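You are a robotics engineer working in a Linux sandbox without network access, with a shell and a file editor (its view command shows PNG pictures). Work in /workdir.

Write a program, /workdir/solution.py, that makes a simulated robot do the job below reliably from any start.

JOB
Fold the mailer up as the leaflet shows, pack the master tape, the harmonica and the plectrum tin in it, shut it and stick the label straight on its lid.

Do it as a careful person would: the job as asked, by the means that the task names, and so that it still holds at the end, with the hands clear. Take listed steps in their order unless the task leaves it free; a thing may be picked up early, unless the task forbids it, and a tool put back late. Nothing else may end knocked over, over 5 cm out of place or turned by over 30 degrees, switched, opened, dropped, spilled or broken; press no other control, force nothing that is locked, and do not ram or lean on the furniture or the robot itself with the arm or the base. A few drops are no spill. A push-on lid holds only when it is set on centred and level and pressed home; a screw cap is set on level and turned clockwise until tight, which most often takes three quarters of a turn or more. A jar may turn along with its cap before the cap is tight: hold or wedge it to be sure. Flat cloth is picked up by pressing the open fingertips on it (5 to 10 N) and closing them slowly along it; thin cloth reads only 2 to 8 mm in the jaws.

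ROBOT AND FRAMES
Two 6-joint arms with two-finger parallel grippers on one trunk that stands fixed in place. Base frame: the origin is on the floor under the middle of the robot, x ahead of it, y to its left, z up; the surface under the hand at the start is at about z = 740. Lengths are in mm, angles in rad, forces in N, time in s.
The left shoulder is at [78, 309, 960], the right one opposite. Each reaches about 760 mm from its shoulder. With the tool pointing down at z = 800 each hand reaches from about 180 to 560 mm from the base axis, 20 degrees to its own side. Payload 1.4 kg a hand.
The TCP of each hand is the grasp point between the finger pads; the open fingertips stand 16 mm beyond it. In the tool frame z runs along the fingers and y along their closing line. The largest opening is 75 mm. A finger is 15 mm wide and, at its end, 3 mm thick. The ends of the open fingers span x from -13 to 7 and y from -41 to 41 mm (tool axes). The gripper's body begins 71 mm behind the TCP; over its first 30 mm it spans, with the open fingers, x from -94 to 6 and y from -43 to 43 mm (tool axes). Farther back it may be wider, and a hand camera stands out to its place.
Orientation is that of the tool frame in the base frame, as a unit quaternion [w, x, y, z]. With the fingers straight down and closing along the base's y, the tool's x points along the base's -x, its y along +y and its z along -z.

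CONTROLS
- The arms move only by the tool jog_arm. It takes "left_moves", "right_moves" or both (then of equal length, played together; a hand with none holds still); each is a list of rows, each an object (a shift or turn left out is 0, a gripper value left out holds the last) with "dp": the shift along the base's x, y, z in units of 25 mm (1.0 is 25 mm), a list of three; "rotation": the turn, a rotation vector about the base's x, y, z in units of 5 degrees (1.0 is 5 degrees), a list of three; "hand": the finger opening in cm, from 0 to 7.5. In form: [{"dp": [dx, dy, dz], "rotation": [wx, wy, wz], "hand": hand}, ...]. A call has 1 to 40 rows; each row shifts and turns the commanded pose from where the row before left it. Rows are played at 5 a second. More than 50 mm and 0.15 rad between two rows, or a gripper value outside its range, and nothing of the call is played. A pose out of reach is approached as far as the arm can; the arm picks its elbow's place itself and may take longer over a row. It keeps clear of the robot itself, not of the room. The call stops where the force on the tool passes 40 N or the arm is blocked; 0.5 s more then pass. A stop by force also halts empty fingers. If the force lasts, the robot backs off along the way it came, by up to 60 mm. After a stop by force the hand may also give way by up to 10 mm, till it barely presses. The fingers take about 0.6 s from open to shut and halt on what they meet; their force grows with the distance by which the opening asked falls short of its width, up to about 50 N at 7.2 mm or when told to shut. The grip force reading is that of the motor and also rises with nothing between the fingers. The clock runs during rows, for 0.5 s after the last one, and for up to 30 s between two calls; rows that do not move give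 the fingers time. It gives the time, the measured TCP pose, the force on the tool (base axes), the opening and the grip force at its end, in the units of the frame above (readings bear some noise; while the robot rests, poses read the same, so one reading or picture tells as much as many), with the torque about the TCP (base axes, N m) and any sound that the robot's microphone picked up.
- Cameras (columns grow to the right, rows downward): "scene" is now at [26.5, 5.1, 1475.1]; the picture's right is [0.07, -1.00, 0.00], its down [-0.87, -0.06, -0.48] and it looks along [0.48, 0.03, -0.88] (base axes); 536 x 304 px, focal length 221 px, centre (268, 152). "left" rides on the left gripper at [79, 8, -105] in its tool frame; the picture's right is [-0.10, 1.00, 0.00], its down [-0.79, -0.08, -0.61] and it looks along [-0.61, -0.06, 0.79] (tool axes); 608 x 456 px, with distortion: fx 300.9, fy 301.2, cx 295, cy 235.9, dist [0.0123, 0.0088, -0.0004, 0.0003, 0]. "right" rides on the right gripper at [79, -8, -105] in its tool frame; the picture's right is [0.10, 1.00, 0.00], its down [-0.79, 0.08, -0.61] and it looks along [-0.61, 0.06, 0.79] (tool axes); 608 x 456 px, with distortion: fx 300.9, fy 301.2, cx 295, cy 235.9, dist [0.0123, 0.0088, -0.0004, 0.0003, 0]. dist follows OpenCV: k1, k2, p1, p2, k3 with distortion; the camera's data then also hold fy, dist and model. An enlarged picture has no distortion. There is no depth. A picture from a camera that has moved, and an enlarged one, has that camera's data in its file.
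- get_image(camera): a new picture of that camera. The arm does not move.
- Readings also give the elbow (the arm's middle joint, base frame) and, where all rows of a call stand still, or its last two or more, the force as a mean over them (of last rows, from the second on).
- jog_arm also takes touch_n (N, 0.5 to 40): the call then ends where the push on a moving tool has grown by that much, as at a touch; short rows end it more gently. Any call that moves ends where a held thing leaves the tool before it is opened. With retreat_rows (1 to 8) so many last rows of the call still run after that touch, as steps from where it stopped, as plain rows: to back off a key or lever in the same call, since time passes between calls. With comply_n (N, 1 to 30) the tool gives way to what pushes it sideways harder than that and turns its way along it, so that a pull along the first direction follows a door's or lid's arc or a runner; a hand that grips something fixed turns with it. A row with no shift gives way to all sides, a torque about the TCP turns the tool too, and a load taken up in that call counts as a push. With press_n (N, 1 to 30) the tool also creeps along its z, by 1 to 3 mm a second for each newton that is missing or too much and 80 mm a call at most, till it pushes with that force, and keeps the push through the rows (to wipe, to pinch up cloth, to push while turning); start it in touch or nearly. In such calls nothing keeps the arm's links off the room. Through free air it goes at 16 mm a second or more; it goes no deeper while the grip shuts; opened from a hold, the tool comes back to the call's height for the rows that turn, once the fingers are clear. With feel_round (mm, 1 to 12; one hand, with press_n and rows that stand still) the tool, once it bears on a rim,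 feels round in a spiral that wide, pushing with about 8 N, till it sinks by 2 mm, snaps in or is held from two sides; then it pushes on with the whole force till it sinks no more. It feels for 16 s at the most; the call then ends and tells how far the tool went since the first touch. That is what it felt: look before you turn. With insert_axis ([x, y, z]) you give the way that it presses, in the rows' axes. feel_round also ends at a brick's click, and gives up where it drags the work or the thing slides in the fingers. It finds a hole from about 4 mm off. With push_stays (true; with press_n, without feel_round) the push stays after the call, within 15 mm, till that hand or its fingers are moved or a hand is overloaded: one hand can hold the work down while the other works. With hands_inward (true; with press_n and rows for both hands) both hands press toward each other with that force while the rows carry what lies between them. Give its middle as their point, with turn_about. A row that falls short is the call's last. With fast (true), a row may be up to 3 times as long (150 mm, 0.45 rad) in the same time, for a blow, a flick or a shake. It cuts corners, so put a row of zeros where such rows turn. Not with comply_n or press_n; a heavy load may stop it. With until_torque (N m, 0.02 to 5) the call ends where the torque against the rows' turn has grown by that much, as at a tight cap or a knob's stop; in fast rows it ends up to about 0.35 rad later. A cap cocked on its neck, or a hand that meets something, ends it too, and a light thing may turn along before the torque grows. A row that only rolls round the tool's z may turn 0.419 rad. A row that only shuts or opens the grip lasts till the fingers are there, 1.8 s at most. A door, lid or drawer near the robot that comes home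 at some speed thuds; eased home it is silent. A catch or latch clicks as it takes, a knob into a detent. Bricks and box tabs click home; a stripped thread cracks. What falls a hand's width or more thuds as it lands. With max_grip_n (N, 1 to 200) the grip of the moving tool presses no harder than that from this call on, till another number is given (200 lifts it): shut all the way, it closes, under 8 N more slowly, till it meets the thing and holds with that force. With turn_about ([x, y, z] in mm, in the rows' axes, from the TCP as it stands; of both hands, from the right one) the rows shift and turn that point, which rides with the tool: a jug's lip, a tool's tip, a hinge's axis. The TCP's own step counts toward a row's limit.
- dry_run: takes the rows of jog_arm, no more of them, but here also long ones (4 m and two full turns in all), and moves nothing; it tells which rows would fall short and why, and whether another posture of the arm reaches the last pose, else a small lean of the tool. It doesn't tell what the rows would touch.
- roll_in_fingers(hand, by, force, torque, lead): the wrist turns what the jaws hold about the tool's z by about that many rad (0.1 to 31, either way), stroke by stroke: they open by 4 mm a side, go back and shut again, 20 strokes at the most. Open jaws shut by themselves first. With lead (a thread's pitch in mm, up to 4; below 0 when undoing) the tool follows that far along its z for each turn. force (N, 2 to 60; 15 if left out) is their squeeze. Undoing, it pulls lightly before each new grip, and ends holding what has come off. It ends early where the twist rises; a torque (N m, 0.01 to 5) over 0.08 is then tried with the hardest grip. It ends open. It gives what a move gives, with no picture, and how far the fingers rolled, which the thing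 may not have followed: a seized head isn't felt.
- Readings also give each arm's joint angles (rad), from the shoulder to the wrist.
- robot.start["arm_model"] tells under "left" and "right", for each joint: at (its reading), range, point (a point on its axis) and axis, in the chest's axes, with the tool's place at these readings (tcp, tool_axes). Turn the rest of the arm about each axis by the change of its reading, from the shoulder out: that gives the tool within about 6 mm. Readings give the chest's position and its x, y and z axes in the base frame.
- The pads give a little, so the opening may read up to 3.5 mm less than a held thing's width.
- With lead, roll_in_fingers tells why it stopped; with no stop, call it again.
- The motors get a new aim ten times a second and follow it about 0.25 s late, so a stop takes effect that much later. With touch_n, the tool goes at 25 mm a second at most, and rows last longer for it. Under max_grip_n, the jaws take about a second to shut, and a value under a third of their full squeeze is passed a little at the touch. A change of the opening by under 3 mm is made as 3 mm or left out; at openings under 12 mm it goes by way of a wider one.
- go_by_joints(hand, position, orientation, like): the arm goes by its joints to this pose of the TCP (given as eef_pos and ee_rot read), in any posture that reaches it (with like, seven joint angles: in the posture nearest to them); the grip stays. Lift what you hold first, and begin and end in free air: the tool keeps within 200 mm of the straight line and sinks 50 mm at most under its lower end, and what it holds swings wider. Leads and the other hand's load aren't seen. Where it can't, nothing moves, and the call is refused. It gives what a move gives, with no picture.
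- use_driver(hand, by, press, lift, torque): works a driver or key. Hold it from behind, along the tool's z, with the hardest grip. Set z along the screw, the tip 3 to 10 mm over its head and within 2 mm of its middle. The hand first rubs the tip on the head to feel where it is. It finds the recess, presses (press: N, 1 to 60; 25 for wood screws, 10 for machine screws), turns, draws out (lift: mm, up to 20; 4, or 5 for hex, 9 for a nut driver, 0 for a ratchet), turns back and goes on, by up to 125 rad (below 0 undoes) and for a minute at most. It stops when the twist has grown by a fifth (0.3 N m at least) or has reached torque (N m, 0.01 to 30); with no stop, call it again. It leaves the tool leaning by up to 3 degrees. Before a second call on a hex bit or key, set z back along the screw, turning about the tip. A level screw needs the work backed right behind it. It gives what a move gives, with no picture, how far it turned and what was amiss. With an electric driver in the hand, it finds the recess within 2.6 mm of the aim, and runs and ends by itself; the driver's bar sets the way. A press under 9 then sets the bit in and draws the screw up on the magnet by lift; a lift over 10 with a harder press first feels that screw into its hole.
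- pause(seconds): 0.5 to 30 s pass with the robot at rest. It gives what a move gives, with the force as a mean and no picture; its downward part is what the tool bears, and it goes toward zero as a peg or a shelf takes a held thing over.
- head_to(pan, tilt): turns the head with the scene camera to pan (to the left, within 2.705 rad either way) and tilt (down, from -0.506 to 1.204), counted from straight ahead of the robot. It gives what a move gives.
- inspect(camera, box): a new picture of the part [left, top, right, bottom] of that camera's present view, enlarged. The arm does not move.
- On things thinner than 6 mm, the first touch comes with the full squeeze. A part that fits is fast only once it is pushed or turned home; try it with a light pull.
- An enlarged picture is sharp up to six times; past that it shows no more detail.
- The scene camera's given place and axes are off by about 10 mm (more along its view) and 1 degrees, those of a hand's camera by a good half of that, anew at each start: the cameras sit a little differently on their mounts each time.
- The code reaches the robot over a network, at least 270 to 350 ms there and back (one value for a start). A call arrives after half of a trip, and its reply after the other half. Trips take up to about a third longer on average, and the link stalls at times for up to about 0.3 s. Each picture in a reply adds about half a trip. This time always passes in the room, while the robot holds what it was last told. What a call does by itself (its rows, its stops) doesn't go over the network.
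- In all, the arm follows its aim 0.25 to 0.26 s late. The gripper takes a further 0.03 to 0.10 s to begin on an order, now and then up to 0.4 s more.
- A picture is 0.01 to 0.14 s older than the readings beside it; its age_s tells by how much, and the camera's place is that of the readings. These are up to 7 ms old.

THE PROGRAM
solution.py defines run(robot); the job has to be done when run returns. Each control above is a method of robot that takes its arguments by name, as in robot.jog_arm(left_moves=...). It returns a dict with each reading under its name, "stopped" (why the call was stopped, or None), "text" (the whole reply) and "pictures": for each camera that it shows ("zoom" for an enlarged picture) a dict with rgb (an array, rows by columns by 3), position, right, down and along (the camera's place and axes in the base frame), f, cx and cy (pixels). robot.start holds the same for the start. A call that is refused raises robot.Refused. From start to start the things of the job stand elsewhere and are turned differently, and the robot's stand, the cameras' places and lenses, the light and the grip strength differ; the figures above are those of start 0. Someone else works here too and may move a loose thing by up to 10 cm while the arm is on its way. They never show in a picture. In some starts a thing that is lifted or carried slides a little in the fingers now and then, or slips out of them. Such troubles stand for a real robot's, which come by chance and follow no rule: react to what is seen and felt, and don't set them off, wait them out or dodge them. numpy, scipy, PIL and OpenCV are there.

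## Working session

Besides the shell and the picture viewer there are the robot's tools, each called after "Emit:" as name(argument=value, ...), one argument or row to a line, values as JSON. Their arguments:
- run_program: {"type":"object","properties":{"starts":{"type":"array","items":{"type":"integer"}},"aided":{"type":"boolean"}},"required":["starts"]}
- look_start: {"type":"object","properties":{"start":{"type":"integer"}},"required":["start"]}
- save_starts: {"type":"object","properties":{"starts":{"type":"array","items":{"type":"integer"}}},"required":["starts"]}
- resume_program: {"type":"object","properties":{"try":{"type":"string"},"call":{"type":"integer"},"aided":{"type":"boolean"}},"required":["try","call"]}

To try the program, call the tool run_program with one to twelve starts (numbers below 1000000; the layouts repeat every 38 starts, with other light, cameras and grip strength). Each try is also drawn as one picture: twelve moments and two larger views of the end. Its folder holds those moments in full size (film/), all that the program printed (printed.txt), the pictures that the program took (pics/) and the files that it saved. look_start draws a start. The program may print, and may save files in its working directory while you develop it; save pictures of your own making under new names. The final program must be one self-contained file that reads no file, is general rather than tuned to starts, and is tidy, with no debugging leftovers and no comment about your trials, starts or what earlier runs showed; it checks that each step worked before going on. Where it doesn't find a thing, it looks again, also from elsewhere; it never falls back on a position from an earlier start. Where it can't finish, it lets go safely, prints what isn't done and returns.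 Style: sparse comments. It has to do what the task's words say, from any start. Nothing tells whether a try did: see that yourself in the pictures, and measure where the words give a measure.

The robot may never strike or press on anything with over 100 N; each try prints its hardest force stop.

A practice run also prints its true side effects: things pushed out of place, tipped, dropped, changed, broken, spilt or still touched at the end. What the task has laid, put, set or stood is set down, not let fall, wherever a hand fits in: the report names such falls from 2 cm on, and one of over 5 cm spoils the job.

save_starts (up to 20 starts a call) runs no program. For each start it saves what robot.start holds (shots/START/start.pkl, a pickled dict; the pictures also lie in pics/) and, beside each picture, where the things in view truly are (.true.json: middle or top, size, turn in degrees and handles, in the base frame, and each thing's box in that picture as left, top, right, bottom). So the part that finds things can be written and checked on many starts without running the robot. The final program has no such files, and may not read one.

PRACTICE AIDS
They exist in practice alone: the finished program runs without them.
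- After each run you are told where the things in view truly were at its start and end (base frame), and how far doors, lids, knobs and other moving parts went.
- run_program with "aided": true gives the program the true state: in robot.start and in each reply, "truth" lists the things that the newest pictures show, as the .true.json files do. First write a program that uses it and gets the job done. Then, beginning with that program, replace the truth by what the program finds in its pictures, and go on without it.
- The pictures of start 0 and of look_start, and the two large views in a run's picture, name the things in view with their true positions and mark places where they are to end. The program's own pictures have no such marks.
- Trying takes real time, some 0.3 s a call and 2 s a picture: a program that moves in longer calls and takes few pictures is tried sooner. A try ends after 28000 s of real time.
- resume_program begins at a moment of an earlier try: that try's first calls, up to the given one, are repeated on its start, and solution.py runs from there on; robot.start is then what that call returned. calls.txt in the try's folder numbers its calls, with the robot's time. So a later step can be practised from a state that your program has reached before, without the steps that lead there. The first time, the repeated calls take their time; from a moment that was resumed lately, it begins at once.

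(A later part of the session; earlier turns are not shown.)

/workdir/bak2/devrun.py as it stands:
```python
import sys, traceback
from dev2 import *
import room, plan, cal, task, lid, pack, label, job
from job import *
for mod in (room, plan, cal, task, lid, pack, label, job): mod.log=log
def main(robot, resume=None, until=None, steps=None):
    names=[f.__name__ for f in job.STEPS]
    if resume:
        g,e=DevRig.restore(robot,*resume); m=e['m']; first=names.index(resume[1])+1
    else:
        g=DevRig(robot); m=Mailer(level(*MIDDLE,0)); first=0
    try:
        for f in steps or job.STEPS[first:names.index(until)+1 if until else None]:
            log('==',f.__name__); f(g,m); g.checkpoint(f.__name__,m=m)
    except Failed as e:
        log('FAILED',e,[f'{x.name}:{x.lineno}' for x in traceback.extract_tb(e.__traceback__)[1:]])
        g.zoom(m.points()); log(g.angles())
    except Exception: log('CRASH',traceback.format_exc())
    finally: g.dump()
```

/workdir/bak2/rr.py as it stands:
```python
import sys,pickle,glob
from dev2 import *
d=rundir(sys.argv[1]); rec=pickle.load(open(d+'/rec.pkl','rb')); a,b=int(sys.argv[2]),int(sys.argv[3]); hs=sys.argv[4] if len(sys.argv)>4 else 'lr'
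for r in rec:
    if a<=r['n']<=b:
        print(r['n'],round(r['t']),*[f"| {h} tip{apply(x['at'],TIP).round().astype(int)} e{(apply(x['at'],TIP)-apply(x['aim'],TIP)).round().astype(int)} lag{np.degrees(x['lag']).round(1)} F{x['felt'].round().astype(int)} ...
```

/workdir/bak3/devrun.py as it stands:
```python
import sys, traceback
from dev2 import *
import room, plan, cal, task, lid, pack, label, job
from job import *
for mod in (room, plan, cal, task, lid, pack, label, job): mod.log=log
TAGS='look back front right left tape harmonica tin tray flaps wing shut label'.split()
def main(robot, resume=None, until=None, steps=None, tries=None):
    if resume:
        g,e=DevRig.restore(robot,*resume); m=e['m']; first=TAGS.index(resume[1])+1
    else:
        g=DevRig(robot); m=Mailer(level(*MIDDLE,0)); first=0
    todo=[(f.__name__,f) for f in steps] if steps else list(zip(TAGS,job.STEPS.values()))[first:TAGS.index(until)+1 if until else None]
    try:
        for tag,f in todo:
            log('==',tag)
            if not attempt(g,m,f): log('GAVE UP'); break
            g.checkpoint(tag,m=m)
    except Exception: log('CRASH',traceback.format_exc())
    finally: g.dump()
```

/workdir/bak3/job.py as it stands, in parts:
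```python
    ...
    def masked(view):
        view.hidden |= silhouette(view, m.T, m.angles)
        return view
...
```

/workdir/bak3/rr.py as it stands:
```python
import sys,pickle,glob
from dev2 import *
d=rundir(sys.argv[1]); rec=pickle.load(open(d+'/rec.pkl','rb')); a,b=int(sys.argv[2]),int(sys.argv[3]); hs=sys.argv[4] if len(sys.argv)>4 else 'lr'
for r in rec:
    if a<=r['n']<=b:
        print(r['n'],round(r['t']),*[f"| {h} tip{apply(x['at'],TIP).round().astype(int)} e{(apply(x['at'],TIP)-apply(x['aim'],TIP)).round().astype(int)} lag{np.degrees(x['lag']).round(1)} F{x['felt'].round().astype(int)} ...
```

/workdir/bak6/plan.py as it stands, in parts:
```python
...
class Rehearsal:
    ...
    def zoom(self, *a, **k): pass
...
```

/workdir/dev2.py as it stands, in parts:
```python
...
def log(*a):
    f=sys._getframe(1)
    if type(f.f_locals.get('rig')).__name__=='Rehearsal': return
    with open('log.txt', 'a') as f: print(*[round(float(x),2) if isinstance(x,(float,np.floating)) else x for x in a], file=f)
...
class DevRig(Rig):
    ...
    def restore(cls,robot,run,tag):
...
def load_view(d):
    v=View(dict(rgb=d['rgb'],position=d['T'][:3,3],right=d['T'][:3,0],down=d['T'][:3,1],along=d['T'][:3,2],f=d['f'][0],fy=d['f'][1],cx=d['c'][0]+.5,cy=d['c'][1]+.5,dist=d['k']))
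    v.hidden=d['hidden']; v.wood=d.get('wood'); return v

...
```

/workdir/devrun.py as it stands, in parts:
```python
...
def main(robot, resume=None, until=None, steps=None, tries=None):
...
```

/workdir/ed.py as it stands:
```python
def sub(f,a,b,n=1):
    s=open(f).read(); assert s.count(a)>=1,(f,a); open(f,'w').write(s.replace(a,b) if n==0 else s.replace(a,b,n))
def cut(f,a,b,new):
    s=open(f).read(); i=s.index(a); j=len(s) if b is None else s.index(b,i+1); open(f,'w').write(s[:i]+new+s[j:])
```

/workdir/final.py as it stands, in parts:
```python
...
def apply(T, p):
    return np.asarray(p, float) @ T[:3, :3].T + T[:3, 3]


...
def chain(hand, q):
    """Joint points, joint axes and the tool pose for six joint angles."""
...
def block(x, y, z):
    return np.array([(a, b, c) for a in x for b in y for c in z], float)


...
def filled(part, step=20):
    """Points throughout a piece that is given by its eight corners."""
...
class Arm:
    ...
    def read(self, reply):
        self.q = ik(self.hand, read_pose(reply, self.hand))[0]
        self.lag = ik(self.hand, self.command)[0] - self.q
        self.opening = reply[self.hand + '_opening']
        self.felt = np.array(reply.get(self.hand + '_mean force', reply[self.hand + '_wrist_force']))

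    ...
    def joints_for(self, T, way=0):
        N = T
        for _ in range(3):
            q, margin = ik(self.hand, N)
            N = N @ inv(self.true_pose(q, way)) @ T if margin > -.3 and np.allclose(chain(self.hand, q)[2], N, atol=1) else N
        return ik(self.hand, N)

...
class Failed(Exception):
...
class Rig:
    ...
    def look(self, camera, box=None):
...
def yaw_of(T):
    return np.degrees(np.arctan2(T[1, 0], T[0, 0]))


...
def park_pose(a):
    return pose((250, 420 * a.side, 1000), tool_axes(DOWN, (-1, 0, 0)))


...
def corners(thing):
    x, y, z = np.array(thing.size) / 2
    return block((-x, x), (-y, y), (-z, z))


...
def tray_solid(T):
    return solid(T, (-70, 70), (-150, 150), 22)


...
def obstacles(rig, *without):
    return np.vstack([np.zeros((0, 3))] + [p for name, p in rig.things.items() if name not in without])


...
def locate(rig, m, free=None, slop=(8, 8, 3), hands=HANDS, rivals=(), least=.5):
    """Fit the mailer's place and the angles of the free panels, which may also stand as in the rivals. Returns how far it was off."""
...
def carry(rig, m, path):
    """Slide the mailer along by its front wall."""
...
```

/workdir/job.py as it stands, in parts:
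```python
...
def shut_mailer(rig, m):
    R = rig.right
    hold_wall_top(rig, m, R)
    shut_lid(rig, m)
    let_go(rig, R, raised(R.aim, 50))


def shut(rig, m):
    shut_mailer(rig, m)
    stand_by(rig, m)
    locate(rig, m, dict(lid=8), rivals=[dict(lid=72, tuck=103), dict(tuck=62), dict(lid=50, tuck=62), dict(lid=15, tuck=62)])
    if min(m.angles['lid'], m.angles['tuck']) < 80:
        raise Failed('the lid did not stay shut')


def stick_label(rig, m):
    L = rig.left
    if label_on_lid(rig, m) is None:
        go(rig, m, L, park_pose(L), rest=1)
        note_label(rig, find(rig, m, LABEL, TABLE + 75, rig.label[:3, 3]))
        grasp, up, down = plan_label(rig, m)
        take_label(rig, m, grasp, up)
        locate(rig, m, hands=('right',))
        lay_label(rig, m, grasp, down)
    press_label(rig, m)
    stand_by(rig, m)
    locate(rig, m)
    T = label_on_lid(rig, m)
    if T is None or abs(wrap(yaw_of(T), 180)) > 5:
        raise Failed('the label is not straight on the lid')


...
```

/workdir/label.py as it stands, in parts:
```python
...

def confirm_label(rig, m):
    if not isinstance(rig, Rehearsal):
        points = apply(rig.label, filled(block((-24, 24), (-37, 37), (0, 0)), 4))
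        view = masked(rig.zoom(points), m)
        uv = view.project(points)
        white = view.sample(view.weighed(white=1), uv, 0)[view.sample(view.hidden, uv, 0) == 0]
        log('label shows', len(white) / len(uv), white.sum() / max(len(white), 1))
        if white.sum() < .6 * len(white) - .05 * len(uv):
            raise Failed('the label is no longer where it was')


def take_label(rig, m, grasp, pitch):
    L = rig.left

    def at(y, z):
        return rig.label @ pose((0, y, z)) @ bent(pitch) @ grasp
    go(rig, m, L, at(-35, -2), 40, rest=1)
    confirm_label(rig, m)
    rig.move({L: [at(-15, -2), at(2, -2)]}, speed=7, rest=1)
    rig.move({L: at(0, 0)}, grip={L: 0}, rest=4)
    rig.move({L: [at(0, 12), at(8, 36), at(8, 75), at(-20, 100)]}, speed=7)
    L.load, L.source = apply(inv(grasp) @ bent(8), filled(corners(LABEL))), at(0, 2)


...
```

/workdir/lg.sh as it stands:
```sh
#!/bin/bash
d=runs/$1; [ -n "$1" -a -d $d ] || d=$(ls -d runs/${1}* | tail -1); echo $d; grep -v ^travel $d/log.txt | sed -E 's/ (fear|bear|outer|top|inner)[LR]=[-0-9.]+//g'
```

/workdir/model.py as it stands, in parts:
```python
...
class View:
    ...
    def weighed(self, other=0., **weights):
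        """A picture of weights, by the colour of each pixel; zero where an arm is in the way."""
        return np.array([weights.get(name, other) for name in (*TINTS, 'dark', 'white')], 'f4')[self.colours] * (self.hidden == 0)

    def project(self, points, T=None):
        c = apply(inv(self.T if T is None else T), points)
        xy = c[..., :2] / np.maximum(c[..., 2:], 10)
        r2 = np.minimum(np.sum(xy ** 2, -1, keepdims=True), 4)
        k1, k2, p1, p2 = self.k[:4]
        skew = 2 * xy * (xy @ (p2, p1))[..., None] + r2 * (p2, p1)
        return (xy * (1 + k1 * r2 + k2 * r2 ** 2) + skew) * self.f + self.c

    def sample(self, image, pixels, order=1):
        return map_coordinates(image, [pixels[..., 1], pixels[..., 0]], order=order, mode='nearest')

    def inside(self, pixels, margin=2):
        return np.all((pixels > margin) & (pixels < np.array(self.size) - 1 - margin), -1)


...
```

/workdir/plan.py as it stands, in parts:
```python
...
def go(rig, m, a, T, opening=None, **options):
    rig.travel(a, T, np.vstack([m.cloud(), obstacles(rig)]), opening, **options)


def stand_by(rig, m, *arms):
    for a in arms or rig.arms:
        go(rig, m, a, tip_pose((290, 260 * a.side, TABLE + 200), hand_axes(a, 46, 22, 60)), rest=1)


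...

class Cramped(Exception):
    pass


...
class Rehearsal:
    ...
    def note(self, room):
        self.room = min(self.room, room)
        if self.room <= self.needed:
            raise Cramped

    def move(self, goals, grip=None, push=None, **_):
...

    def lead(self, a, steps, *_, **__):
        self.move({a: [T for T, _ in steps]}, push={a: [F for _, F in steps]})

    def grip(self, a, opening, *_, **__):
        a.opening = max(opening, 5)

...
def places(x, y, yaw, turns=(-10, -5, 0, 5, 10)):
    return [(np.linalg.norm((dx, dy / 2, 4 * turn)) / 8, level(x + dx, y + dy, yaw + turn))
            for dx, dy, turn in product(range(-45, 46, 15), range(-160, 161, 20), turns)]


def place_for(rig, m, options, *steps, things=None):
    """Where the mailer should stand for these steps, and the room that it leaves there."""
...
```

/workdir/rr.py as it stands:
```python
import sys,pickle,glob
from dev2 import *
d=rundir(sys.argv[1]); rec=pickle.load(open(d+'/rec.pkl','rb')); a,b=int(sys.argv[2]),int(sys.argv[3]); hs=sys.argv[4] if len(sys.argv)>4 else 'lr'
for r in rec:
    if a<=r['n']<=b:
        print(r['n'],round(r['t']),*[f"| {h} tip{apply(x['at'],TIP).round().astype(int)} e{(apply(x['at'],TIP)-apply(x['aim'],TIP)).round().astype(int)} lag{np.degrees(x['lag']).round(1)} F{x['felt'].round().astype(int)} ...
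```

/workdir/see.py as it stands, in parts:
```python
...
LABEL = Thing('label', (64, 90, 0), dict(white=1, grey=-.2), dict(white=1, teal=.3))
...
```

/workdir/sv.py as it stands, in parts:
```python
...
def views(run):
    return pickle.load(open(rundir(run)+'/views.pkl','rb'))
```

View /workdir/view/a.png

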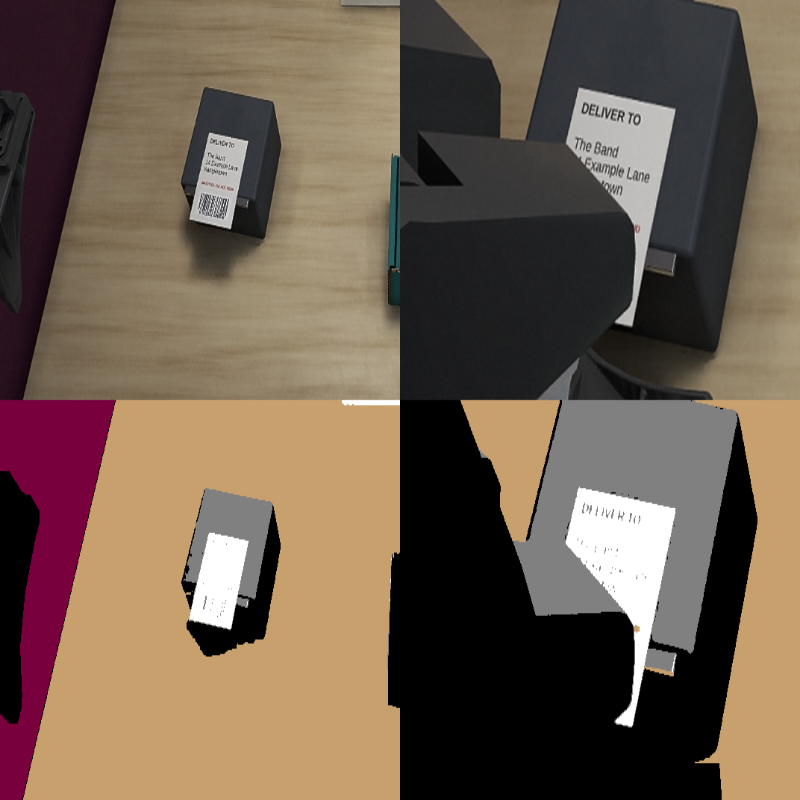

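```bash
cd /workdir && cat > z2.py <<'E'
from dev2 import *
import glob,re
def slack(q2):
    b=q2-np.arctan2(60,245); f=np.hypot(245,60); return 264+f-np.sqrt(264**2+f*f+2*264*f*np.cos(b))
for d in sorted(glob.glob('runs/08[13]*')):
    if not os.path.exists(d+'/rec.pkl'): continue
    L=open(d+'/log.txt').read(); cps=[('0',0)]+[(t,int(n)) for t,n in re.findall(r'CHECKPOINT (\w+) call (\d+)',L)]
    rec=pickle.load(open(d+'/rec.pkl','rb')); o=[]
    for (_,a),(t,b) in zip(cps,cps[1:]):
        q=np.array([[x['q'][2] for x in r['arms']] for r in rec if a<r['n']<=b])
        if len(q): s=slack(q).min(0); o.append(f'{t[:4]} {s[0]:.0f}/{s[1]:.0f}' if s.min()<25 else '')
    print(d[5:],' '.join(x for x in o if x))
E
python3 z2.py; grep -h "FAILED" runs/0{7[6-9],8}*/log.txt | sed -E 's/ @.*//; s/:[0-9]+//g' | cut -c1-150 | sort | uniq -c | sort -rn | head -40
```

```text
081_start77 look 12/17
081_start81 look 10/22
081_start82 
081_start83 look 68/25 back 126/10 harm 252/8 tray 250/6
081_start84 look 13/15 tape 246/8
081_start86 look 10/38
081_start89 flap 101/20
081_start91 shut 14/178
081_start92 look 15/27
081_start93 look 41/3 fron 88/24 tin 243/13
081_start95 look 62/14 back 124/23 flap 93/21
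081_start96 look 9/12
083_start100 look 20/34
083_start102 look 33/7 tin 253/3
083_start103 
083_start105 look 19/26 tape 264/17
083_start107 look 51/16
083_start108 look 16/43 tin 244/18
083_start110 look 16/13
083_start111 look 17/70
083_start113 look 16/32 tin 270/20
083_start95 look 64/14
083_start99 look 27/23 tin 256/9
     18 FAILED the plectrum tin was not found ['pack_thing', 'find']
     15 FAILED the plectrum tin is no longer where it was ['pack_thing', 'pick']
     12 FAILED the label is no longer where it was ['stick_label', 'take_label', 'confirm_label']
      8 FAILED the mailer could not be made out ['locate']
      6 FAILED the left hand was held off its way ['shut', 'shut_mailer', 'shut_lid', 'lead']
      5 FAILED the plectrum tin is no longer where it was ['pack_thing', 'pick'] fearL=89.5 topL=82.0 bearR=89.5 fearR=89.5 innerR=101.6 outerR=89.7 topR=77.7
      5 FAILED the master tape is no longer where it was ['pack_thing', 'pick'] back=88.9 lid=-0.8 bearR=89.5 fearR=89.5 innerR=101.3 outerR=89.7 topR=78.0
      5 FAILED the master tape is no longer where it was ['pack_thing', 'pick'] back=88.9 front=89.0 lid=-0.2 bearR=89.5 fearR=89.5 innerR=99.6 outerR=89.7 to
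      5 FAILED the master tape is no longer where it was ['pack_thing', 'pick']
      4 FAILED the mailer could not be made out ['locate'] front=88.2 fearL=89.6 wingL=0.7 outerL=89.7 lid=-0.9 fearR=88.8 innerR=70.4 wingR=1.1 outerR=51.9 t
      3 FAILED the plectrum tin does not show in the mailer ['pack_thing']
      3 FAILED the mailer could not be made out ['locate'] bearL=-0.7 fearL=-0.4 wingL=-1.5 lid=-1.7 tuck=-0.9
      3 FAILED a panel did not stay folded ['back_wall', 'check_folds'] front=0.2 fearL=0.3 fearR=0.2
      2 FAILED the mailer could not be slid into place ['front_wall', 'bring']
      2 FAILED the harmonica is not in the hand ['pack_thing', 'pick', 'check_grip']
      2 FAILED stopped in row 5 (left hand): the force on the tool passed its limit at 40 N (the readings are from after the stop); the commanded pose is now 
      2 FAILED stopped in row 1 (left hand): the force on the tool passed its limit at 40 N (the readings are from after the stop); the commanded pose is now 
      2 FAILED a panel did not stay folded ['right_flaps', 'check_folds']
      2 FAILED a panel did not stay folded ['front_wall', 'check_folds']
      1 FAILED the right wall is not in the jaws ['right_wall', 'right_work', 'make_side_wall', 'roll_side_wall']
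      1 FAILED the right wall did not click home ['right_wall', 'right_work', 'latch_side_wall'] back=82.6 front=83.4 bearL=-0.7 fearL=-0.4 outerL=0.2 bearR=8
      1 FAILED the right wall did not click home ['right_wall', 'right_work', 'latch_side_wall'] back=81.8 front=83.8 bearL=-0.7 fearL=-0.4 bearR=89.6 fearR=8
      1 FAILED the mailer could not be made out ['locate'] front=83.8 bearL=-0.7 fearL=-0.4 wingL=-1.5 tuck=-0.9
      1 FAILED the mailer could not be made out ['locate'] back=89.9 front=90.6 bearL=91.4 fearL=86.0 lid=-1.3 fearR=89.5 innerR=98.8 outerR=89.7 topR=80.5 tu
      1 FAILED the mailer could not be made out ['locate'] back=89.2 front=89.7 bearL=1.2 fearL=-8.6 outerL=-0.3 lid=-0.9 fearR=89.5 innerR=101.6 outerR=89.7 
      1 FAILED the mailer could not be made out ['locate'] back=89.1 front=89.7 bearL=1.2 fearL=-8.6 outerL=-0.3 lid=-0.9 fearR=89.5 innerR=101.6 outerR=89.7 
      1 FAILED the mailer could not be made out ['locate'] back=89.0 front=89.7 bearL=1.3 fearL=-8.7 outerL=-0.3 lid=-0.9 fearR=89.5 innerR=101.5 outerR=89.7 
      1 FAILED the mailer could not be made out ['locate'] back=89.0 front=89.7 bearL=1.2 fearL=-8.6 outerL=-0.3 lid=-0.9 fearR=89.5 innerR=101.6 outerR=89.7 
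      1 FAILED the mailer could not be made out ['locate'] back=88.8 front=89.7 bearL=1.3 fearL=-8.7 outerL=-0.3 lid=-0.9 fearR=89.5 innerR=101.5 outerR=89.7 
      1 FAILED the mailer could not be made out ['locate'] back=88.7 front=89.6 fearL=-8.7 outerL=-0.3 lid=-0.9 fearR=89.5 innerR=101.5 outerR=89.7 topR=77.8 
      1 FAILED the mailer could not be made out ['left_wall', 'locate'] back=90.6 front=90.6 bearL=91.4 fearL=85.9 lid=-0.4 fearR=89.5 innerR=98.7 outerR=89.7
      1 FAILED the mailer could not be made out ['left_wall', 'locate'] back=88.0 front=88.0 innerL=99.8 outerL=89.7 topL=79.5 lid=-0.7 fearR=89.2 innerR=94.8
      1 FAILED the mailer could not be made out ['left_wall', 'locate']
      1 FAILED the left wall did not click home ['left_wall', 'left_work', 'latch_side_wall'] back=90.9 bearL=92.6 fearL=92.4 bearR=89.6 fearR=89.6 innerR=99.
      1 FAILED stopped in row 5 (right hand): the held thing left the tool; the commanded pose is now the measured one ['pack_thing', 'put_in', 'go', 'travel'
      1 FAILED stopped in row 5 (right hand): the held thing left the tool; the commanded pose is now the measured one ['pack_thing', 'pick', 'move', 'play', 
      1 FAILED stopped in row 22 (right hand): the force on the tool passed its limit at 40 N (the readings are from after the stop); the commanded pose is no
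      1 FAILED stopped in row 20 (right hand): the force on the tool passed its limit at 40 N (the readings are from after the stop); the commanded pose is no
      1 FAILED stopped in row 2 (left hand): the arm was blocked; the commanded pose is now the measured one ['shut', 'shut_mailer', 'shut_lid', 'lead', 'move
      1 FAILED stopped in row 1 (right hand): the held thing left the tool; the commanded pose is now the measured one ['pack_thing', 'put_in', 'go', 'travel'
```

```bash
cd /workdir && ./lg.sh 083_start113 | grep -B8 -A8 STOPPED | cut -c1-220; grep -h "^tuck" runs/083*/log.txt | grep -o "tuck=[0-9.]*" | tr '\n' ' '
```

```text
place 595 [408.  31.] 179.0 room 25
passing 66.88
spots 6 12 [-85 -85   2] [135   0   2] 15.66 18.43 215.98
locate [461.4 -91.2] -88.61 {} moved [1.6 0.9 0. ] 706 722
locate [424.1 -26.6] -123.09 {} moved [ 5.2  8.1 11.7] 1127 1162
   truth [422.0, -28.0, 742.0] -123.0 @422,-28,1,-123
spots 6 8 [-35 -85   2] [ 80 185   2] 18.52 10.79 243.76
locate [425.9 -28.3] -123.07 {} moved [0.4 2.3 0. ] 612 630
STOPPED 77 stopped in row 22 (right hand): the force on the tool passed its limit at 40 N (the readings are from after the stop); the commanded pose is now the measured one
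FAILED stopped in row 22 (right hand): the force on the tool passed its limit at 40 N (the readings are from after the stop); the commanded pose is now the measured one ['back_wall:98', 'bring:83', 'slide_blank:164', 'sl
locate [412.3 -23.9] -128.03 {} moved [  4.2 -11.4  -4.9] 99 1164
locate [414.4   9.8] -150.89 {} moved [-0.9 -1.1  0.2] 1123 1154
   truth [412.0, 9.0, 742.0] -151.0 @412,9,1,-151
place 595 [408.  31.] 179.0 room 25
passing 94.46
spots 5 5 [-35 -85   2] [ 30 255   2] 14.73 13.66 328.68
locate [415.3   8.4] -150.91 {} moved [-0.1  1.6 -0. ] 601 614
--
locate [428.1 -23.3] -91.57 {} moved [ 0.8 -0.2  0.3] 819 934
front pinch 2.6 @423,-23,1,-92 back=68.0 front=87.9 wingL=0.3
ear @422,-23,1,-92 back=68.0 front=87.9
ear @422,-23,0,-92 back=55.5 front=88.1
straight @422,-23,3,-92 back=92.4 front=91.1 lid=-0.2
straight @422,-23,1,-92 back=82.3 front=88.2 lid=-0.3
under -2.58 0.18 2.7 @422,-22,1,-92 back=82.2 front=88.5
sweep (90, 121, -14, 54, 25, 1) @422,-21,1,-92 back=82.2 front=88.5
STOPPED 222 stopped in row 23 (right hand): the held thing left the tool; the commanded pose is now the measured one
rolled 11.4 @422,-21,1,-92 back=82.6 front=88.6
squeezed 8.3 @422,-21,0,-92 back=82.6 front=88.6
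again 8.3 @422,-21,1,-92 back=82.5 front=88.7
latch 0 9.4 0 @422,-21,0,-92 back=82.5 front=88.7
latch -4 10.1 0 @422,-21,0,-92 back=82.9 front=88.7
  TEXT 232 heard: click, click
  TIGHT 232 hands 27 joint margins [52.2 53.4]
latch -8 14.3 2 @422,-21,0,-92 back=83.2 front=88.7
tuck=102.5 tuck=58.5 tuck=105.5 tuck=60.4 tuck=101.5 tuck=58.0 tuck=105.9 tuck=60.8 tuck=101.3 tuck=57.9 tuck=101.9 tuck=58.2 tuck=99.7 tuck=57.1 tuck=102.0 tuck=58.3 tuck=103.7 tuck=59.3 tuck=103.0 tuck=59.0 tuck=107.2 tuck=61.6 tuck=103.8 tuck=59.3 
```

```bash
cd /workdir && for d in runs/083* runs/081*; do [ -f $d/log.txt ] && echo "$d $(sed -n '/== label/,$p' $d/log.txt | grep -E '^label plan|TIGHT|TEXT|^label .*True' | sed -E 's/ joint margins.*//; s/left hand out of reach.*short by/short/; s/ and .* rad.//; s/ +/ /g; s/TIGHT [0-9]+ hands/h/; s/TEXT [0-9]+//' | tr '\n' ';' | cut -c1-230)"; done; python3 rr.py 083_start113 75 78 r
```

```text
runs/083_start100 label plan [-0.1 1. 0. ] -1.0 (25, 25) 9.82;label [17.6 2.9 72. ] -179.98 True;
runs/083_start102 label plan [0. 1. 0.] -1.0 (25, 25) 7.87;label [21.3 1.5 72. ] 179.77 True;
runs/083_start103 label plan [0.3 0.9 0. ] 0.94 (25, 25) 7.88;label [16.9 4.1 72. ] -179.97 True;
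runs/083_start105 label plan [-0.2 1. 0. ] -0.98 (25, 25) 8.28; h 430;  short 20.0 mm; h 5;  short 5.0 mm; h 5; h 5;  short 3.0 mm; h 17;label [-1.7 8.1 72. ] -178.33 True;
runs/083_start107 label plan [-0.2 1. 0. ] -0.98 (25, 25) 9.32; h 523;label [20.9 2.8 72. ] 179.83 True;
runs/083_start108 
runs/083_start110 label plan [0. 1. 0.] -1.0 (25, 25) 8.81;label [22. -0.3 72. ] -179.98 True;
runs/083_start111 label plan [-0.3 1. 0. ] -0.97 (25, 25) 9.53;label plan [-0.3 1. 0. ] -0.97 (25, 25) 9.53;label plan [-0.3 1. 0. ] -0.97 (25, 25) 9.53; h 441; h 406; h 405;label plan [-0.3 1. 0. ] -0.97 (25, 25) 9.53; h 355; h 352;label plan [-0.
runs/083_start113 label plan [0. 1. 0.] -1.0 (25, 25) 9.74;label [18.6 0.7 72. ] 179.94 True;
runs/083_start63 
runs/083_start95  h 498;label plan [0.2 1. 0. ] 0.98 (25, 25) 6.04;label [19.3 3.5 72. ] 179.99 True;
runs/083_start99 label plan [0. 1. 0.] -1.0 (25, 25) 6.32;label [18.2 2.5 72. ] 179.99 True;
runs/081_start77 
runs/081_start81 
runs/081_start82 
runs/081_start83 label plan [0. 1. 0.] -1.0 (25, 25) 9.16;label at [0.6 0.1] 0.13 True;label [23.3 -1.1 72. ] -179.53 True;
runs/081_start84 label plan [-0.3 1. 0. ] -0.97 (25, 25) 9.18;label at [ 0.1 -0.2] -0.12 True;  short 9.0 mm; h 6;  short 7.0 mm; h 6; h 6;  short 7.0 mm; h 19;label [ 8.1 0.1 72. ] 179.92 True;
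runs/081_start86 label plan [0. 1. 0.] -1.0 (25, 25) 10.13;label at [0.5 0. ] 0.04 True;label [21.3 2.3 72. ] 179.21 True;
runs/081_start89 label plan [-0.2 1. 0. ] -0.98 (25, 25) 7.98; h 397;label at [22.4 -2.3] 63.64 True; h 398; h 390;label plan [-0.2 1. 0. ] -0.98 (25, 25) 7.98; h 393;label at [12.3 13.9] -89.29 True; h 395; h 388;label plan [-0.2 1. 0. ] -0.98 (2
runs/081_start91 label plan [0. 1. 0.] -1.0 (25, 25) 9.56; h 24; h 23; h 22; h 25;label [18.9 1.8 72. ] 179.94 True;
runs/081_start92 
runs/081_start93 label plan [0. 1. 0.] -1.0 (25, 25) 9.66;label at [ 0.1 -0.1] 0.08 True;label [21.4 0.6 72. ] -179.93 True;
runs/081_start95  h 499;label plan [0.3 0.9 0. ] 0.94 (25, 25) 7.53;label at [0.1 0.1] -0.04 True; h 82;label [20.1 1.1 72. ] 179.91 True;
runs/081_start96 label plan [0. 1. 0.] -1.0 (25, 25) 7.97;label at [0.9 0.1] -0.25 True;label [20. 2.1 72. ] 179.69 True;
75 149 | r tip[ 534 -196  752] e[-2 -1 -4] lag[ 0.3  0.7  0.8 -1.8  0.6  0.5] F[0 0 1] p[0 0 0]
76 151 | r tip[ 535 -196  740] e[-1 -2 -2] lag[ 0.4  3.4  1.5  6.7  2.9 -0.9] F[-3 -1 10] p[  0   0 -11]
77 156 | r tip[ 375 -182  739] e[0 0 0] lag[0. 0. 0. 0. 0. 0.] F[ 3 -5  9] p[0 0 0]
78 158 | r tip[ 375 -182  738] e[0 0 0] lag[ 0.1 -0.2 -0.1 -0.   0.  -0.3] F[ 1 -1  1] p[0 0 0]
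```

```bash
cd /workdir && grep -h "TEXT" runs/083*/log.txt | grep -v "heard" | cut -c1-170 | head -20; echo; for d in runs/083*; do [ -f $d/log.txt ] && echo "$d $(awk '/^==/{s=$2} /TIGHT/{if($4<20) printf "%s:%s ", s, $4}' $d/log.txt)"; done
```

```text
  TEXT 459 left hand out of reach, approached as far as the arm can: row 12 (row 12: the arm would meet the other arm; short by 20.0 mm and 0.035 rad)
  TEXT 462 left hand out of reach, approached as far as the arm can: row 1 (row 1: the arm would meet the other arm; short by 5.0 mm and 0.017 rad)
  TEXT 466 left hand out of reach, approached as far as the arm can: row 1 (row 1: the arm would meet the other arm; short by 3.0 mm and 0.0 rad)
  TEXT 235 left hand out of reach, approached as far as the arm can: row 1 (row 1: the arm can't take that pose from this posture; short by 0.0 mm and 0.052 rad)
  TEXT 275 left hand out of reach, approached as far as the arm can: row 1 (row 1: the arm can't take that pose from this posture; short by 0.0 mm and 0.07 rad)

runs/083_start100 right:19 left:18 
runs/083_start102 right:16 right:16 right:18 left:17 left:16 left:16 
runs/083_start103 left:14 left:14 left:13 
runs/083_start105 label:5 label:5 label:5 label:17 
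runs/083_start107 right:19 right:17 right:19 left:14 left:14 left:18 
runs/083_start108 
runs/083_start110 left:19 left:19 left:15 
runs/083_start111 
runs/083_start113 left:17 left:17 left:17 
runs/083_start63 
runs/083_start95 right:12 left:19 left:19 left:11 
runs/083_start99 
```

```bash
cd /workdir && for f in $(grep -l "FAILED stopped.*held thing left" runs/0{7,8}*/log.txt); do echo "## $f"; grep -v "^travel\|^   truth" $f | grep -B3 -A14 "FAILED stopped.*held thing left" | sed -E 's/ (fear|bear|outer|top|inner|wing)[LR]=[-0-9.]+//g' | cut -c1-170 | head -24; tail -3 $(dirname $f)/printed.txt | cut -c1-200; done
```

```text
## runs/080_start38/log.txt
spot harmonica [ 479.5 -416.5  752. ] 102.75 0.88 0.99
item [4.3 2.1] [470.0, -424.0, 753.0]
STOPPED 289 stopped in row 5 (right hand): the held thing left the tool; the commanded pose is now the measured one
FAILED stopped in row 5 (right hand): the held thing left the tool; the commanded pose is now the measured one ['pack_thing:155', 'pick:92', 'move:64', 'play:33', 'play:9
locate [417.3 -52.2] -96.9 {} moved [0.5 0.9 0.1] sd [1.1 1.3 0.2] 1089 1274
spot tray [ 470.1 -414.   748. ] 106.7 0.8 0.98
find [None, None]
inside harmonica [-13.2  -7.8  25. ] 96.9 0.35
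spot harmonica [ 475.5 -412.1  752. ] 106.08 0.84 0.61
find [[465.0, -424.0, 753.0], -77.0]
reach harmonica 25
spot harmonica [ 474.6 -417.5  752. ] 104.43 0.84 0.94
item [5.5 1.7] [465.0, -424.0, 753.0]
grip 26.7
locate [417.8 -52.4] -96.68 {} moved [0.  0.6 0.2] sd [1.2 1.2 0.3] 489 659
down 0 -1.71 26.7 [[417.0, -67.0, 772.0], 82.0, 14, [760.0, 784.0]]
down -4 1.8 26.7 [[417.0, -67.0, 772.0], 82.0, 14, [759.0, 784.0]]
down -8 5.63 26.7 [[417.0, -67.0, 771.0], 82.0, 14, [759.0, 783.0]]
Trouble: the plectrum tin is no longer where it was
Trouble: the plectrum tin is no longer where it was
Trouble: the plectrum tin is no longer where it was
## runs/080_start66/log.txt
item [10.5  1.4] [366.0, -237.0, 752.0]
grip 57.4
STOPPED 317 stopped in row 5 (right hand): the held thing left the tool; the commanded pose is now the measured one
FAILED stopped in row 5 (right hand): the held thing left the tool; the commanded pose is now the measured one ['pack_thing:156', 'put_in:112', 'go:28', 'travel:160', 'mo
locate [400.4   5.5] -92.08 {} moved [ 0.3 -0.   0. ] sd [1.1 1.3 0.2] 1109 1244
spot tray [ 381.  -316.6  748. ] 22.17 0.67 0.82
find [None, None]
inside master tape [ 46.2 -32.5   8. ] 158.08 -0.45
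spot master tape [ 387.8 -233.3  752. ] 10.44 0.65 0.97
find [[402.0, -233.0, 757.0], -167.0]
reach master tape 25
spot master tape [ 388.6 -233.3  752. ] 12.42 0.6 0.78
item [0.8 2. ] [402.0, -233.0, 757.0]
grip 58.3
STOPPED 337 stopped in row 1 (right hand): the held thing left the tool; the commanded pose is now the measured one
FAILED stopped in row 1 (right hand): the held thing left the tool; the commanded pose is now the measured one ['pack_thing:156', 'put_in:112', 'go:28', 'travel:160', 'mo
locate [399.9   6.1] -92.19 {} moved [-0.5 -0.5 -0.1] sd [1.1 1.3 0.2] 1123 1279
spot tray [ 381.1 -316.7  748. ] 22.09 0.67 0.82
find [None, None]
inside master tape [ 28.  -29.4   8. ] -147.81 -0.47
spot master tape [ 387.8 -233.8  752. ] 9.55 0.65 1.0
find [[403.0, -234.0, 757.0], -168.0]
reach master tape 25
spot master tape [ 387.4 -232.7  752. ] 11.62 0.62 0.82
Trouble: stopped in row 5 (right hand): the held thing left the tool; the commanded pose is now the measured one
Trouble: stopped in row 1 (right hand): the held thing left the tool; the commanded pose is now the measured one
```

```bash
cd /workdir && python3 - <<'E'
from ed import *
sub('plan.py',"""    def lead(self, a, steps, *_, **__):
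        self.move({a: [T for T, _ in steps]}, push={a: [F for _, F in steps]})
""","""    def lead(self, a, steps, *_, **__):
        for T, push in steps:
            self.move({a: T}, push={a: push})
            self.note(spare_reach(a, T))
""")
sub('plan.py',"class Cramped(Exception):",'''def spare_reach(a, T):
    """How far the arm is from being stretched out, where its friction makes fine moves jump."""
    _, shoulder, elbow, wrist = chain(a.hand, a.joints_for(T)[0])[0][:4]
    return np.linalg.norm(elbow - shoulder) + np.linalg.norm(wrist - elbow) - np.linalg.norm(wrist - shoulder)


class Cramped(Exception):''')
cut('label.py',"def confirm_label(","def take_label(",'''def confirm_label(rig, m):
    def shows(view):
        uv = view.project(points)
        white = view.sample(view.weighed(white=1), uv, 0)[view.inside(uv) & (view.sample(view.hidden, uv, 0) == 0)]
        log('label shows', len(white) / len(uv), white.sum() / max(len(white), 1))
        return white.sum() >= .6 * len(white) - .05 * len(uv)
    points = apply(rig.label, filled(block((-24, 24), (-37, 37), (0, 0)), 4))
    if not (isinstance(rig, Rehearsal) or shows(rig.look('left')) or shows(masked(rig.zoom(points), m))):
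        raise Failed('the label is no longer where it was')


''')
sub('job.py',"""        locate(rig, m, hands=('right',))
        lay_label""","""        locate(rig, m, hands=('right',))
        go(rig, m, R, park_pose(R))
        lay_label""")
sub('job.py',"def stick_label(rig, m):\n    L = rig.left","def stick_label(rig, m):\n    L, R = rig.arms")
sub('job.py',"""def shut(rig, m):
    shut_mailer(rig, m)
""","""def shut(rig, m):
    room = place_for(rig, m, [(0, m.T)], shut_mailer)[1]
    if room < 12:
        goal, better = place_for(rig, m, places(433, -93, -92), shut_mailer)
        if better > room + 5:
            carry(rig, m, [goal])
            stand_by(rig, m)
            locate(rig, m, dict(lid=8), (12, 12, 6))
    shut_mailer(rig, m)
""")
E
python3 build.py; cat > z3.py <<'E'
from devrun import *
import glob
class Rb: start=None
for mod in (see, room, plan, cal, task, lid, pack, label, job): mod.log=lambda *a:0
for d in sorted(glob.glob('runs/083*')):
    if not os.path.exists(d+'/cp_wing.pkl'): continue
    g,e=DevRig.restore(Rb(),d[5:],'wing'); m=e['m']
    r=place_for(g,m,[(0,m.T)],shut_mailer)[1]; T,b=place_for(g,m,places(433,-93,-92),shut_mailer)
    g,e=DevRig.restore(Rb(),d[5:],'left'); m2=e['m']
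    things = np.vstack([obstacles(g), tray_solid(g.tray if g.tray_home is None else g.tray_home)])
    U,c=place_for(g, m2, places(433, -93, -92), fold_right_flaps, fold_left_wing, shut_mailer, things=things)
    print(d[5:],m.T[:2,3],round(yaw_of(m.T)),'room',round(r,1),'best',T[:2,3],round(yaw_of(T)),round(b),'| all',U[:2,3],round(yaw_of(U)),round(c),flush=True)
E
timeout 500 python3 z3.py
```

```text
twice: set()
unused: []
unread attributes: {'__class__'}
lines 2216 long 0 max 140 []
083_start100 [394.9 -59.8] -92 room 25 best [418. -73.] -92 25 | all [418. -33.] -92 25
083_start102 [420.8 -63. ] -92 room 25 best [418. -53.] -92 25 | all [418. -53.] -92 25
083_start103 [382.  -41.8] -97 room 25 best [418. -73.] -92 25 | all [388. -33.] -92 25
083_start105 [413.6 -81.3] -92 room 25 best [433. -73.] -92 25 | all [418. -73.] -92 25
083_start107 [415.7 -18.7] -91 room 25 best [433. -33.] -92 25 | all [433. -33.] -97 25
083_start108 [398.9 -76.3] -98 room 1.3 best [418. -33.] -87 25 | all [388. -73.] -92 25
083_start110 [401.8 -58.6] -98 room 25 best [418. -53.] -92 25 | all [403. -53.] -92 25
083_start111 [407.3 -81.7] -92 room 25 best [418. -73.] -92 25 | all [418. -73.] -92 25
083_start113 [414.8 -61.6] -93 room 25 best [433. -93.] -92 25 | all [418. -73.] -92 25
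083_start95 [387.1 -22.9] -99 room 25 best [418. -53.] -87 25 | all [388. -33.] -97 25
083_start99 [412.6 -78.7] -92 room 25 best [433. -73.] -92 25 | all [418. -73.] -92 25
```

```bash
cd /workdir && cat > solution.py <<'E'
import sys; sys.path.insert(0,'/workdir')
from devrun import *
def run(robot):
    main(robot, resume=('083_start108','wing'))
E
```

```text
(no output)
```

Emit:
resume_program(
  try="083_start108",
  call=402,
  aided=true,
)

```text
start 108: the program ran to its end; ended at 1110 s after 93 calls; force stops 0; side effects: none; picture: runs/084_start108/film.png
truly, at the start (base frame, mm): mailer middle [413.0, -90.0, 741.0], turned -94.0 degrees; master tape middle [357.0, -427.0, 752.0], turned -108.0 degrees; mailer inside top [417.0, -90.0, 743.0], turned -94.0 degrees; harmonica middle [447.0, -461.0, 753.0], turned -115.0 degrees; plectrum tin middle [528.0, -492.0, 752.0], turned -105.0 degrees; label middle [486.0, 245.0, 815.0], turned -98.0 degrees; mailer right inner wall middle [401.0, -286.0, 741.0], turned to 0.0 degrees (shut 90.0, open 0.0); purple post tray middle [440.0, -458.0, 746.0], turned -111.0 degrees; mailer right wall top middle [403.0, -248.0, 741.0], turned to 0.0 degrees (shut 90.0, open 0.0); label feeder middle [524.0, 239.0, 777.0], turned -98.0 degrees; mailer right front ear middle [316.0, -189.0, 741.0], turned to -0.0 degrees (shut 90.0, open 0.0); mailer right outer wall middle [406.0, -209.0, 741.0], turned to -0.0 degrees (shut 90.0, open 0.0); mailer left inner wall middle [426.0, 106.0, 741.0], turned to 0.0 degrees (shut 90.0, open 0.0); mailer right back ear middle [497.0, -201.0, 741.0], turned to 0.0 degrees (shut 90.0, open 0.0); mailer front wall middle [322.0, -84.0, 741.0],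 turned to 0.0 degrees (shut 90.0, open 0.0); mailer left wall top middle [423.0, 68.0, 741.0], turned to 0.0 degrees (shut 90.0, open 0.0)
truly, at the end (base frame, mm): mailer middle [418.0, -41.0, 741.0], turned -88.0 degrees; label middle [419.0, -62.0, 812.0], turned -89.0 degrees; mailer right wall top middle [420.0, -121.0, 813.0], turned to 82.7 degrees (shut 90.0, open 0.0); mailer right front ear middle [389.0, -122.0, 776.0], turned to 89.9 degrees (shut 90.0, open 0.0); mailer right outer wall middle [421.0, -124.0, 777.0], turned to 89.7 degrees (shut 90.0, open 0.0); mailer right inner wall middle [420.0, -117.0, 778.0], turned to 96.7 degrees (shut 90.0, open 0.0); mailer right lid wing middle [422.0, -108.0, 784.0], turned to 99.3 degrees (shut 90.0, open 0.0); mailer left wall top middle [416.0, 39.0, 813.0], turned to 84.1 degrees (shut 90.0, open 0.0); label feeder middle [524.0, 239.0, 777.0], turned -98.0 degrees; mailer left front ear middle [384.0, 38.0, 776.0], turned to 89.5 degrees (shut 90.0, open 0.0); mailer front wall middle [361.0, -43.0, 777.0], turned to 89.4 degrees (shut 90.0, open 0.0); mailer tuck flap middle [364.0, -42.0, 776.0], turned to 88.2 degrees (shut 90.0, open 0.0); mailer lid middle [418.0, -41.0, 810.0], turned to 91.4 degrees (shut 90.0, open 0.0); mailer left outer wall middle [416.0, 43.0, 777.0], turned to 89.6 degrees (shut 90.0, open 0.0); mailer left inner wall middle [416.0, 36.0, 778.0], turned to 95.3 degrees (shut 90.0, open 0.0); mailer left lid wing middle [418.0, 29.0, 784.0], turned to 94.4 degrees (shut 90.0, open 0.0)
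truly, parts that move: mailer right inner wall turns from 90 (shut) to 0 (open) degrees: 0 at the start, 0 to 110.2 on the way, 96.7 at the end; mailer right wall top turns from 90 (shut) to 0 (open) degrees: 0 at the start, 0 to 84.2 on the way, 82.7 at the end; mailer right front ear turns from 90 (shut) to 0 (open) degrees: -0 at the start, -0 to 161.7 on the way, 89.9 at the end; mailer right outer wall turns from 90 (shut) to 0 (open) degrees: -0 at the start, -0 to 90.4 on the way, 89.7 at the end; mailer left inner wall turns from 90 (shut) to 0 (open) degrees: 0 at the start, 0 to 107.6 on the way, 95.3 at the end; mailer right back ear turns from 90 (shut) to 0 (open) degrees: 0 at the start, -17.8 to 166.1 on the way, 90 at the end; mailer front wall turns from 90 (shut) to 0 (open) degrees: 0 at the start, 0 to 133.8 on the way, 89.4 at the end; mailer left wall top turns from 90 (shut) to 0 (open) degrees: 0 at the start, 0 to 97.6 on the way, 84.1 at the end
```

```bash
cd /workdir && ./lg.sh 084 | grep -v "^   truth" | cut -c1-170 | grep -v "^lead" | head -50
```

```text
runs/084_start108
== shut
place 1 [398.9 -76.3] -98.01 room 1.28
place 595 [418. -33.] -87.0 room 25
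locate [399.6 -75.8] -97.99 {} moved [-0.6  0.6  0. ] 611 867
pinch 2.4 @404,-82,1,-98 back=89.2 front=88.9 wingR=99.4
locate [412.1 -35.6] -88.06 {'lid': 2} moved [ 2.3 -6.  -1.1] 979 1257
locate [413.5 -36.3] -87.93 {} moved [0.7 1.4 0.1] 865 1118
top @418,-41,0,-88 back=89.3 front=89.2 lid=-1.0 wingR=99.4 tuck=58.0
[ 7.4  1.5 -0.6] @418,-41,0,-88 front=89.4 wingL=94.4 lid=66.6 wingR=99.3 tuck=105.4
[ 0.5  3.9 -7.3] @418,-41,0,-88 front=89.4 wingL=94.4 lid=81.8 wingR=99.3 tuck=97.0
[ 3.7  5.5 -7.8] @418,-41,0,-88 front=89.2 wingL=94.4 lid=91.3 wingR=99.3 tuck=88.3
@418,-41,0,-88 front=89.3 lid=91.3 wingR=99.3 tuck=88.3
@418,-41,0,-88 back=91.1 front=89.3 lid=91.3 wingR=99.3 tuck=88.3
locate [411.9 -35.3] -88.21 {'lid': 88} moved [-0.3 -0.2 -0.1] 973 1217
locate [412.  -35.2] -88.23 {'lid': 86} moved [-0.5 -0.1 -0.2] 918 1160
locate [410.1 -35.6] -88.19 {'lid': 88} moved [-0.1 -2.  -0.1] 842 1126
locate [412.3 -34.7] -88.35 {'lid': 63} moved [-0.9  0.2 -0.3] 861 1334
locate [411.9 -35.8] -88.2 {'lid': 16} moved [ 0.1 -0.2 -0.1] 687 1214
CHECKPOINT shut call 451 t 1000.2
== label
spot label [424.1  18.7 812. ] 108.56 -0.34 0.34
label [-53.6  13.9  72. ] -163.24 False
  TIGHT 453 hands 496 joint margins [ 1.5 33.9]
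spot label [478.5 247.4 815. ] 82.57 0.97 1.0
find [[486.0, 245.0, 815.0], -98.0]
label plan [0. 1. 0.] -1.0 (25, 25) 8.66
label shows 1.0 0.66
locate [411.9 -36.8] -88.08 {} moved [ 1.5 -0.   0.1] 547 752
held label [-3.5  4.2 -1.4] 0.09 1.0 [424.  -54.7 860.3] -88.45 {'name': 'label', 'centre': [432.0, -60.0, 859.0], 'size': [64.0, 90.0, 0.0], 'yaw': -89.0, 'tilt': 33, 'f
held label [ 0.9 -0.1 -1.4] -0.32 1.0 [421.1 -58.2 862.1] -88.46 {'name': 'label', 'centre': [429.0, -63.0, 861.0], 'size': [64.0, 90.0, 0.0], 'yaw': -89.0, 'tilt': 33, '
locate [411.2 -35.4] -88.22 {} moved [-1.4 -0.7 -0.1] 888 1183
spot label [412.2 -57.  812. ] 91.51 0.73 1.0
label [21.5  0.4 72. ] 179.73 True
CHECKPOINT label call 495 t 1107.2
```

View /workdir/runs/084_start108/film.png

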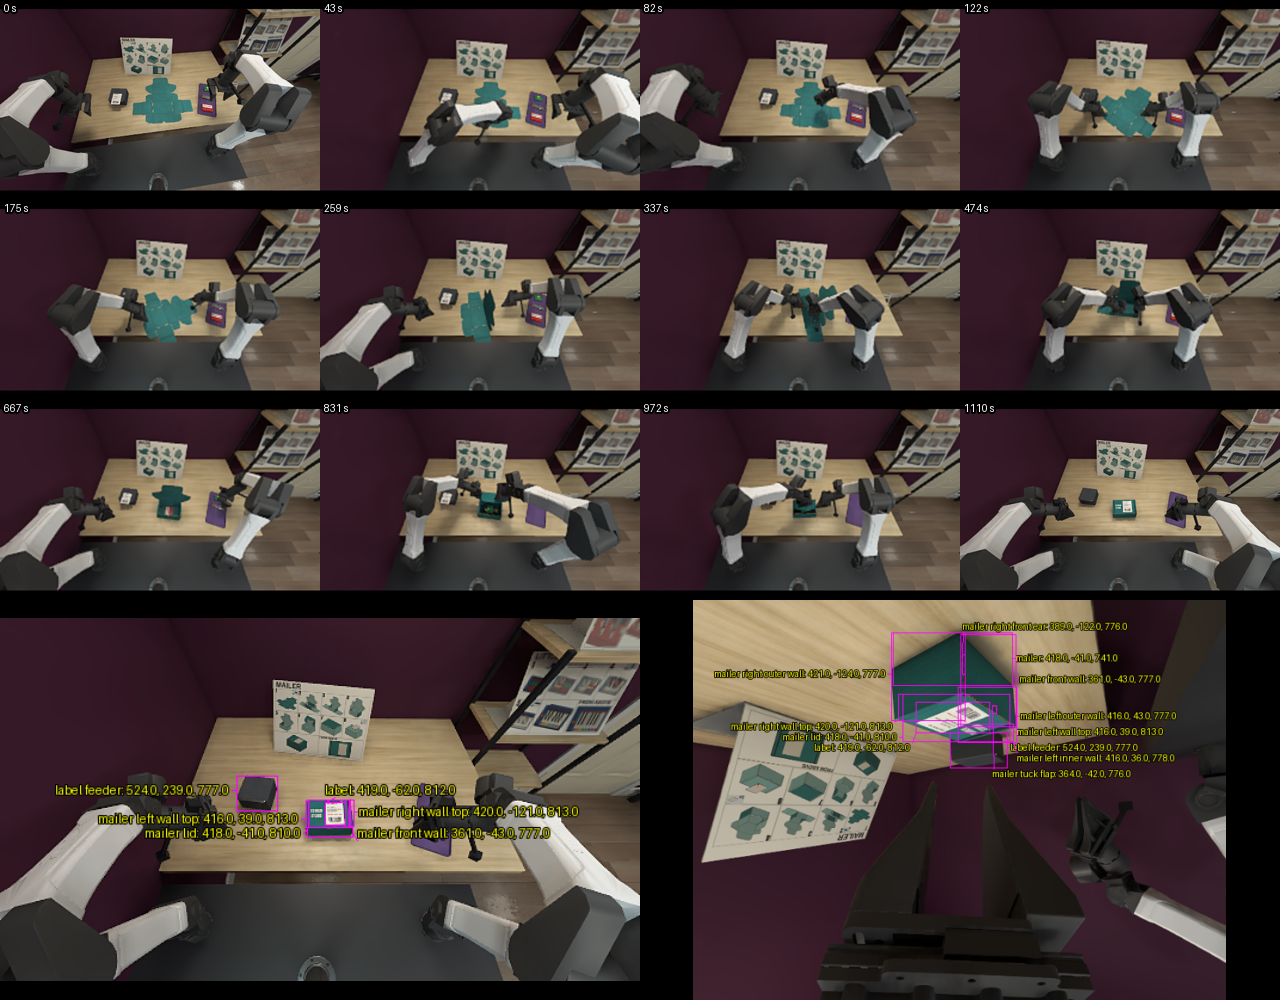

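```bash
cd /workdir && python3 - <<'E'
from devrun import *
V=pickle.load(open('runs/084_start108/views.pkl','rb'))
d=[v for v in V if v['n']>452 and v['cam']=='left'][0]; print(d['n'])
g=pickle.load(open('runs/084_start108/cp_label.pkl','rb'))[0]
v=load_view(d); c=v.colours; pal=np.array([(200,160,110),(128,128,128),(0,150,150),(0,200,0),(130,60,180),(120,0,60),(255,0,0),(255,255,0),(120,70,0),(0,0,0),(255,255,255)],'u1')
im=v.rgb.copy()
for p in v.project(apply(g['label'],corners(LABEL))): cv2.circle(im,tuple(p.round().astype(int).tolist()),2,(255,0,0),-1)
cv2.imwrite('view/a.png',np.hstack([im,(pal[c]*(v.hidden==0)[...,None]).astype('u1')])[...,::-1])
E
```

```text
456
```

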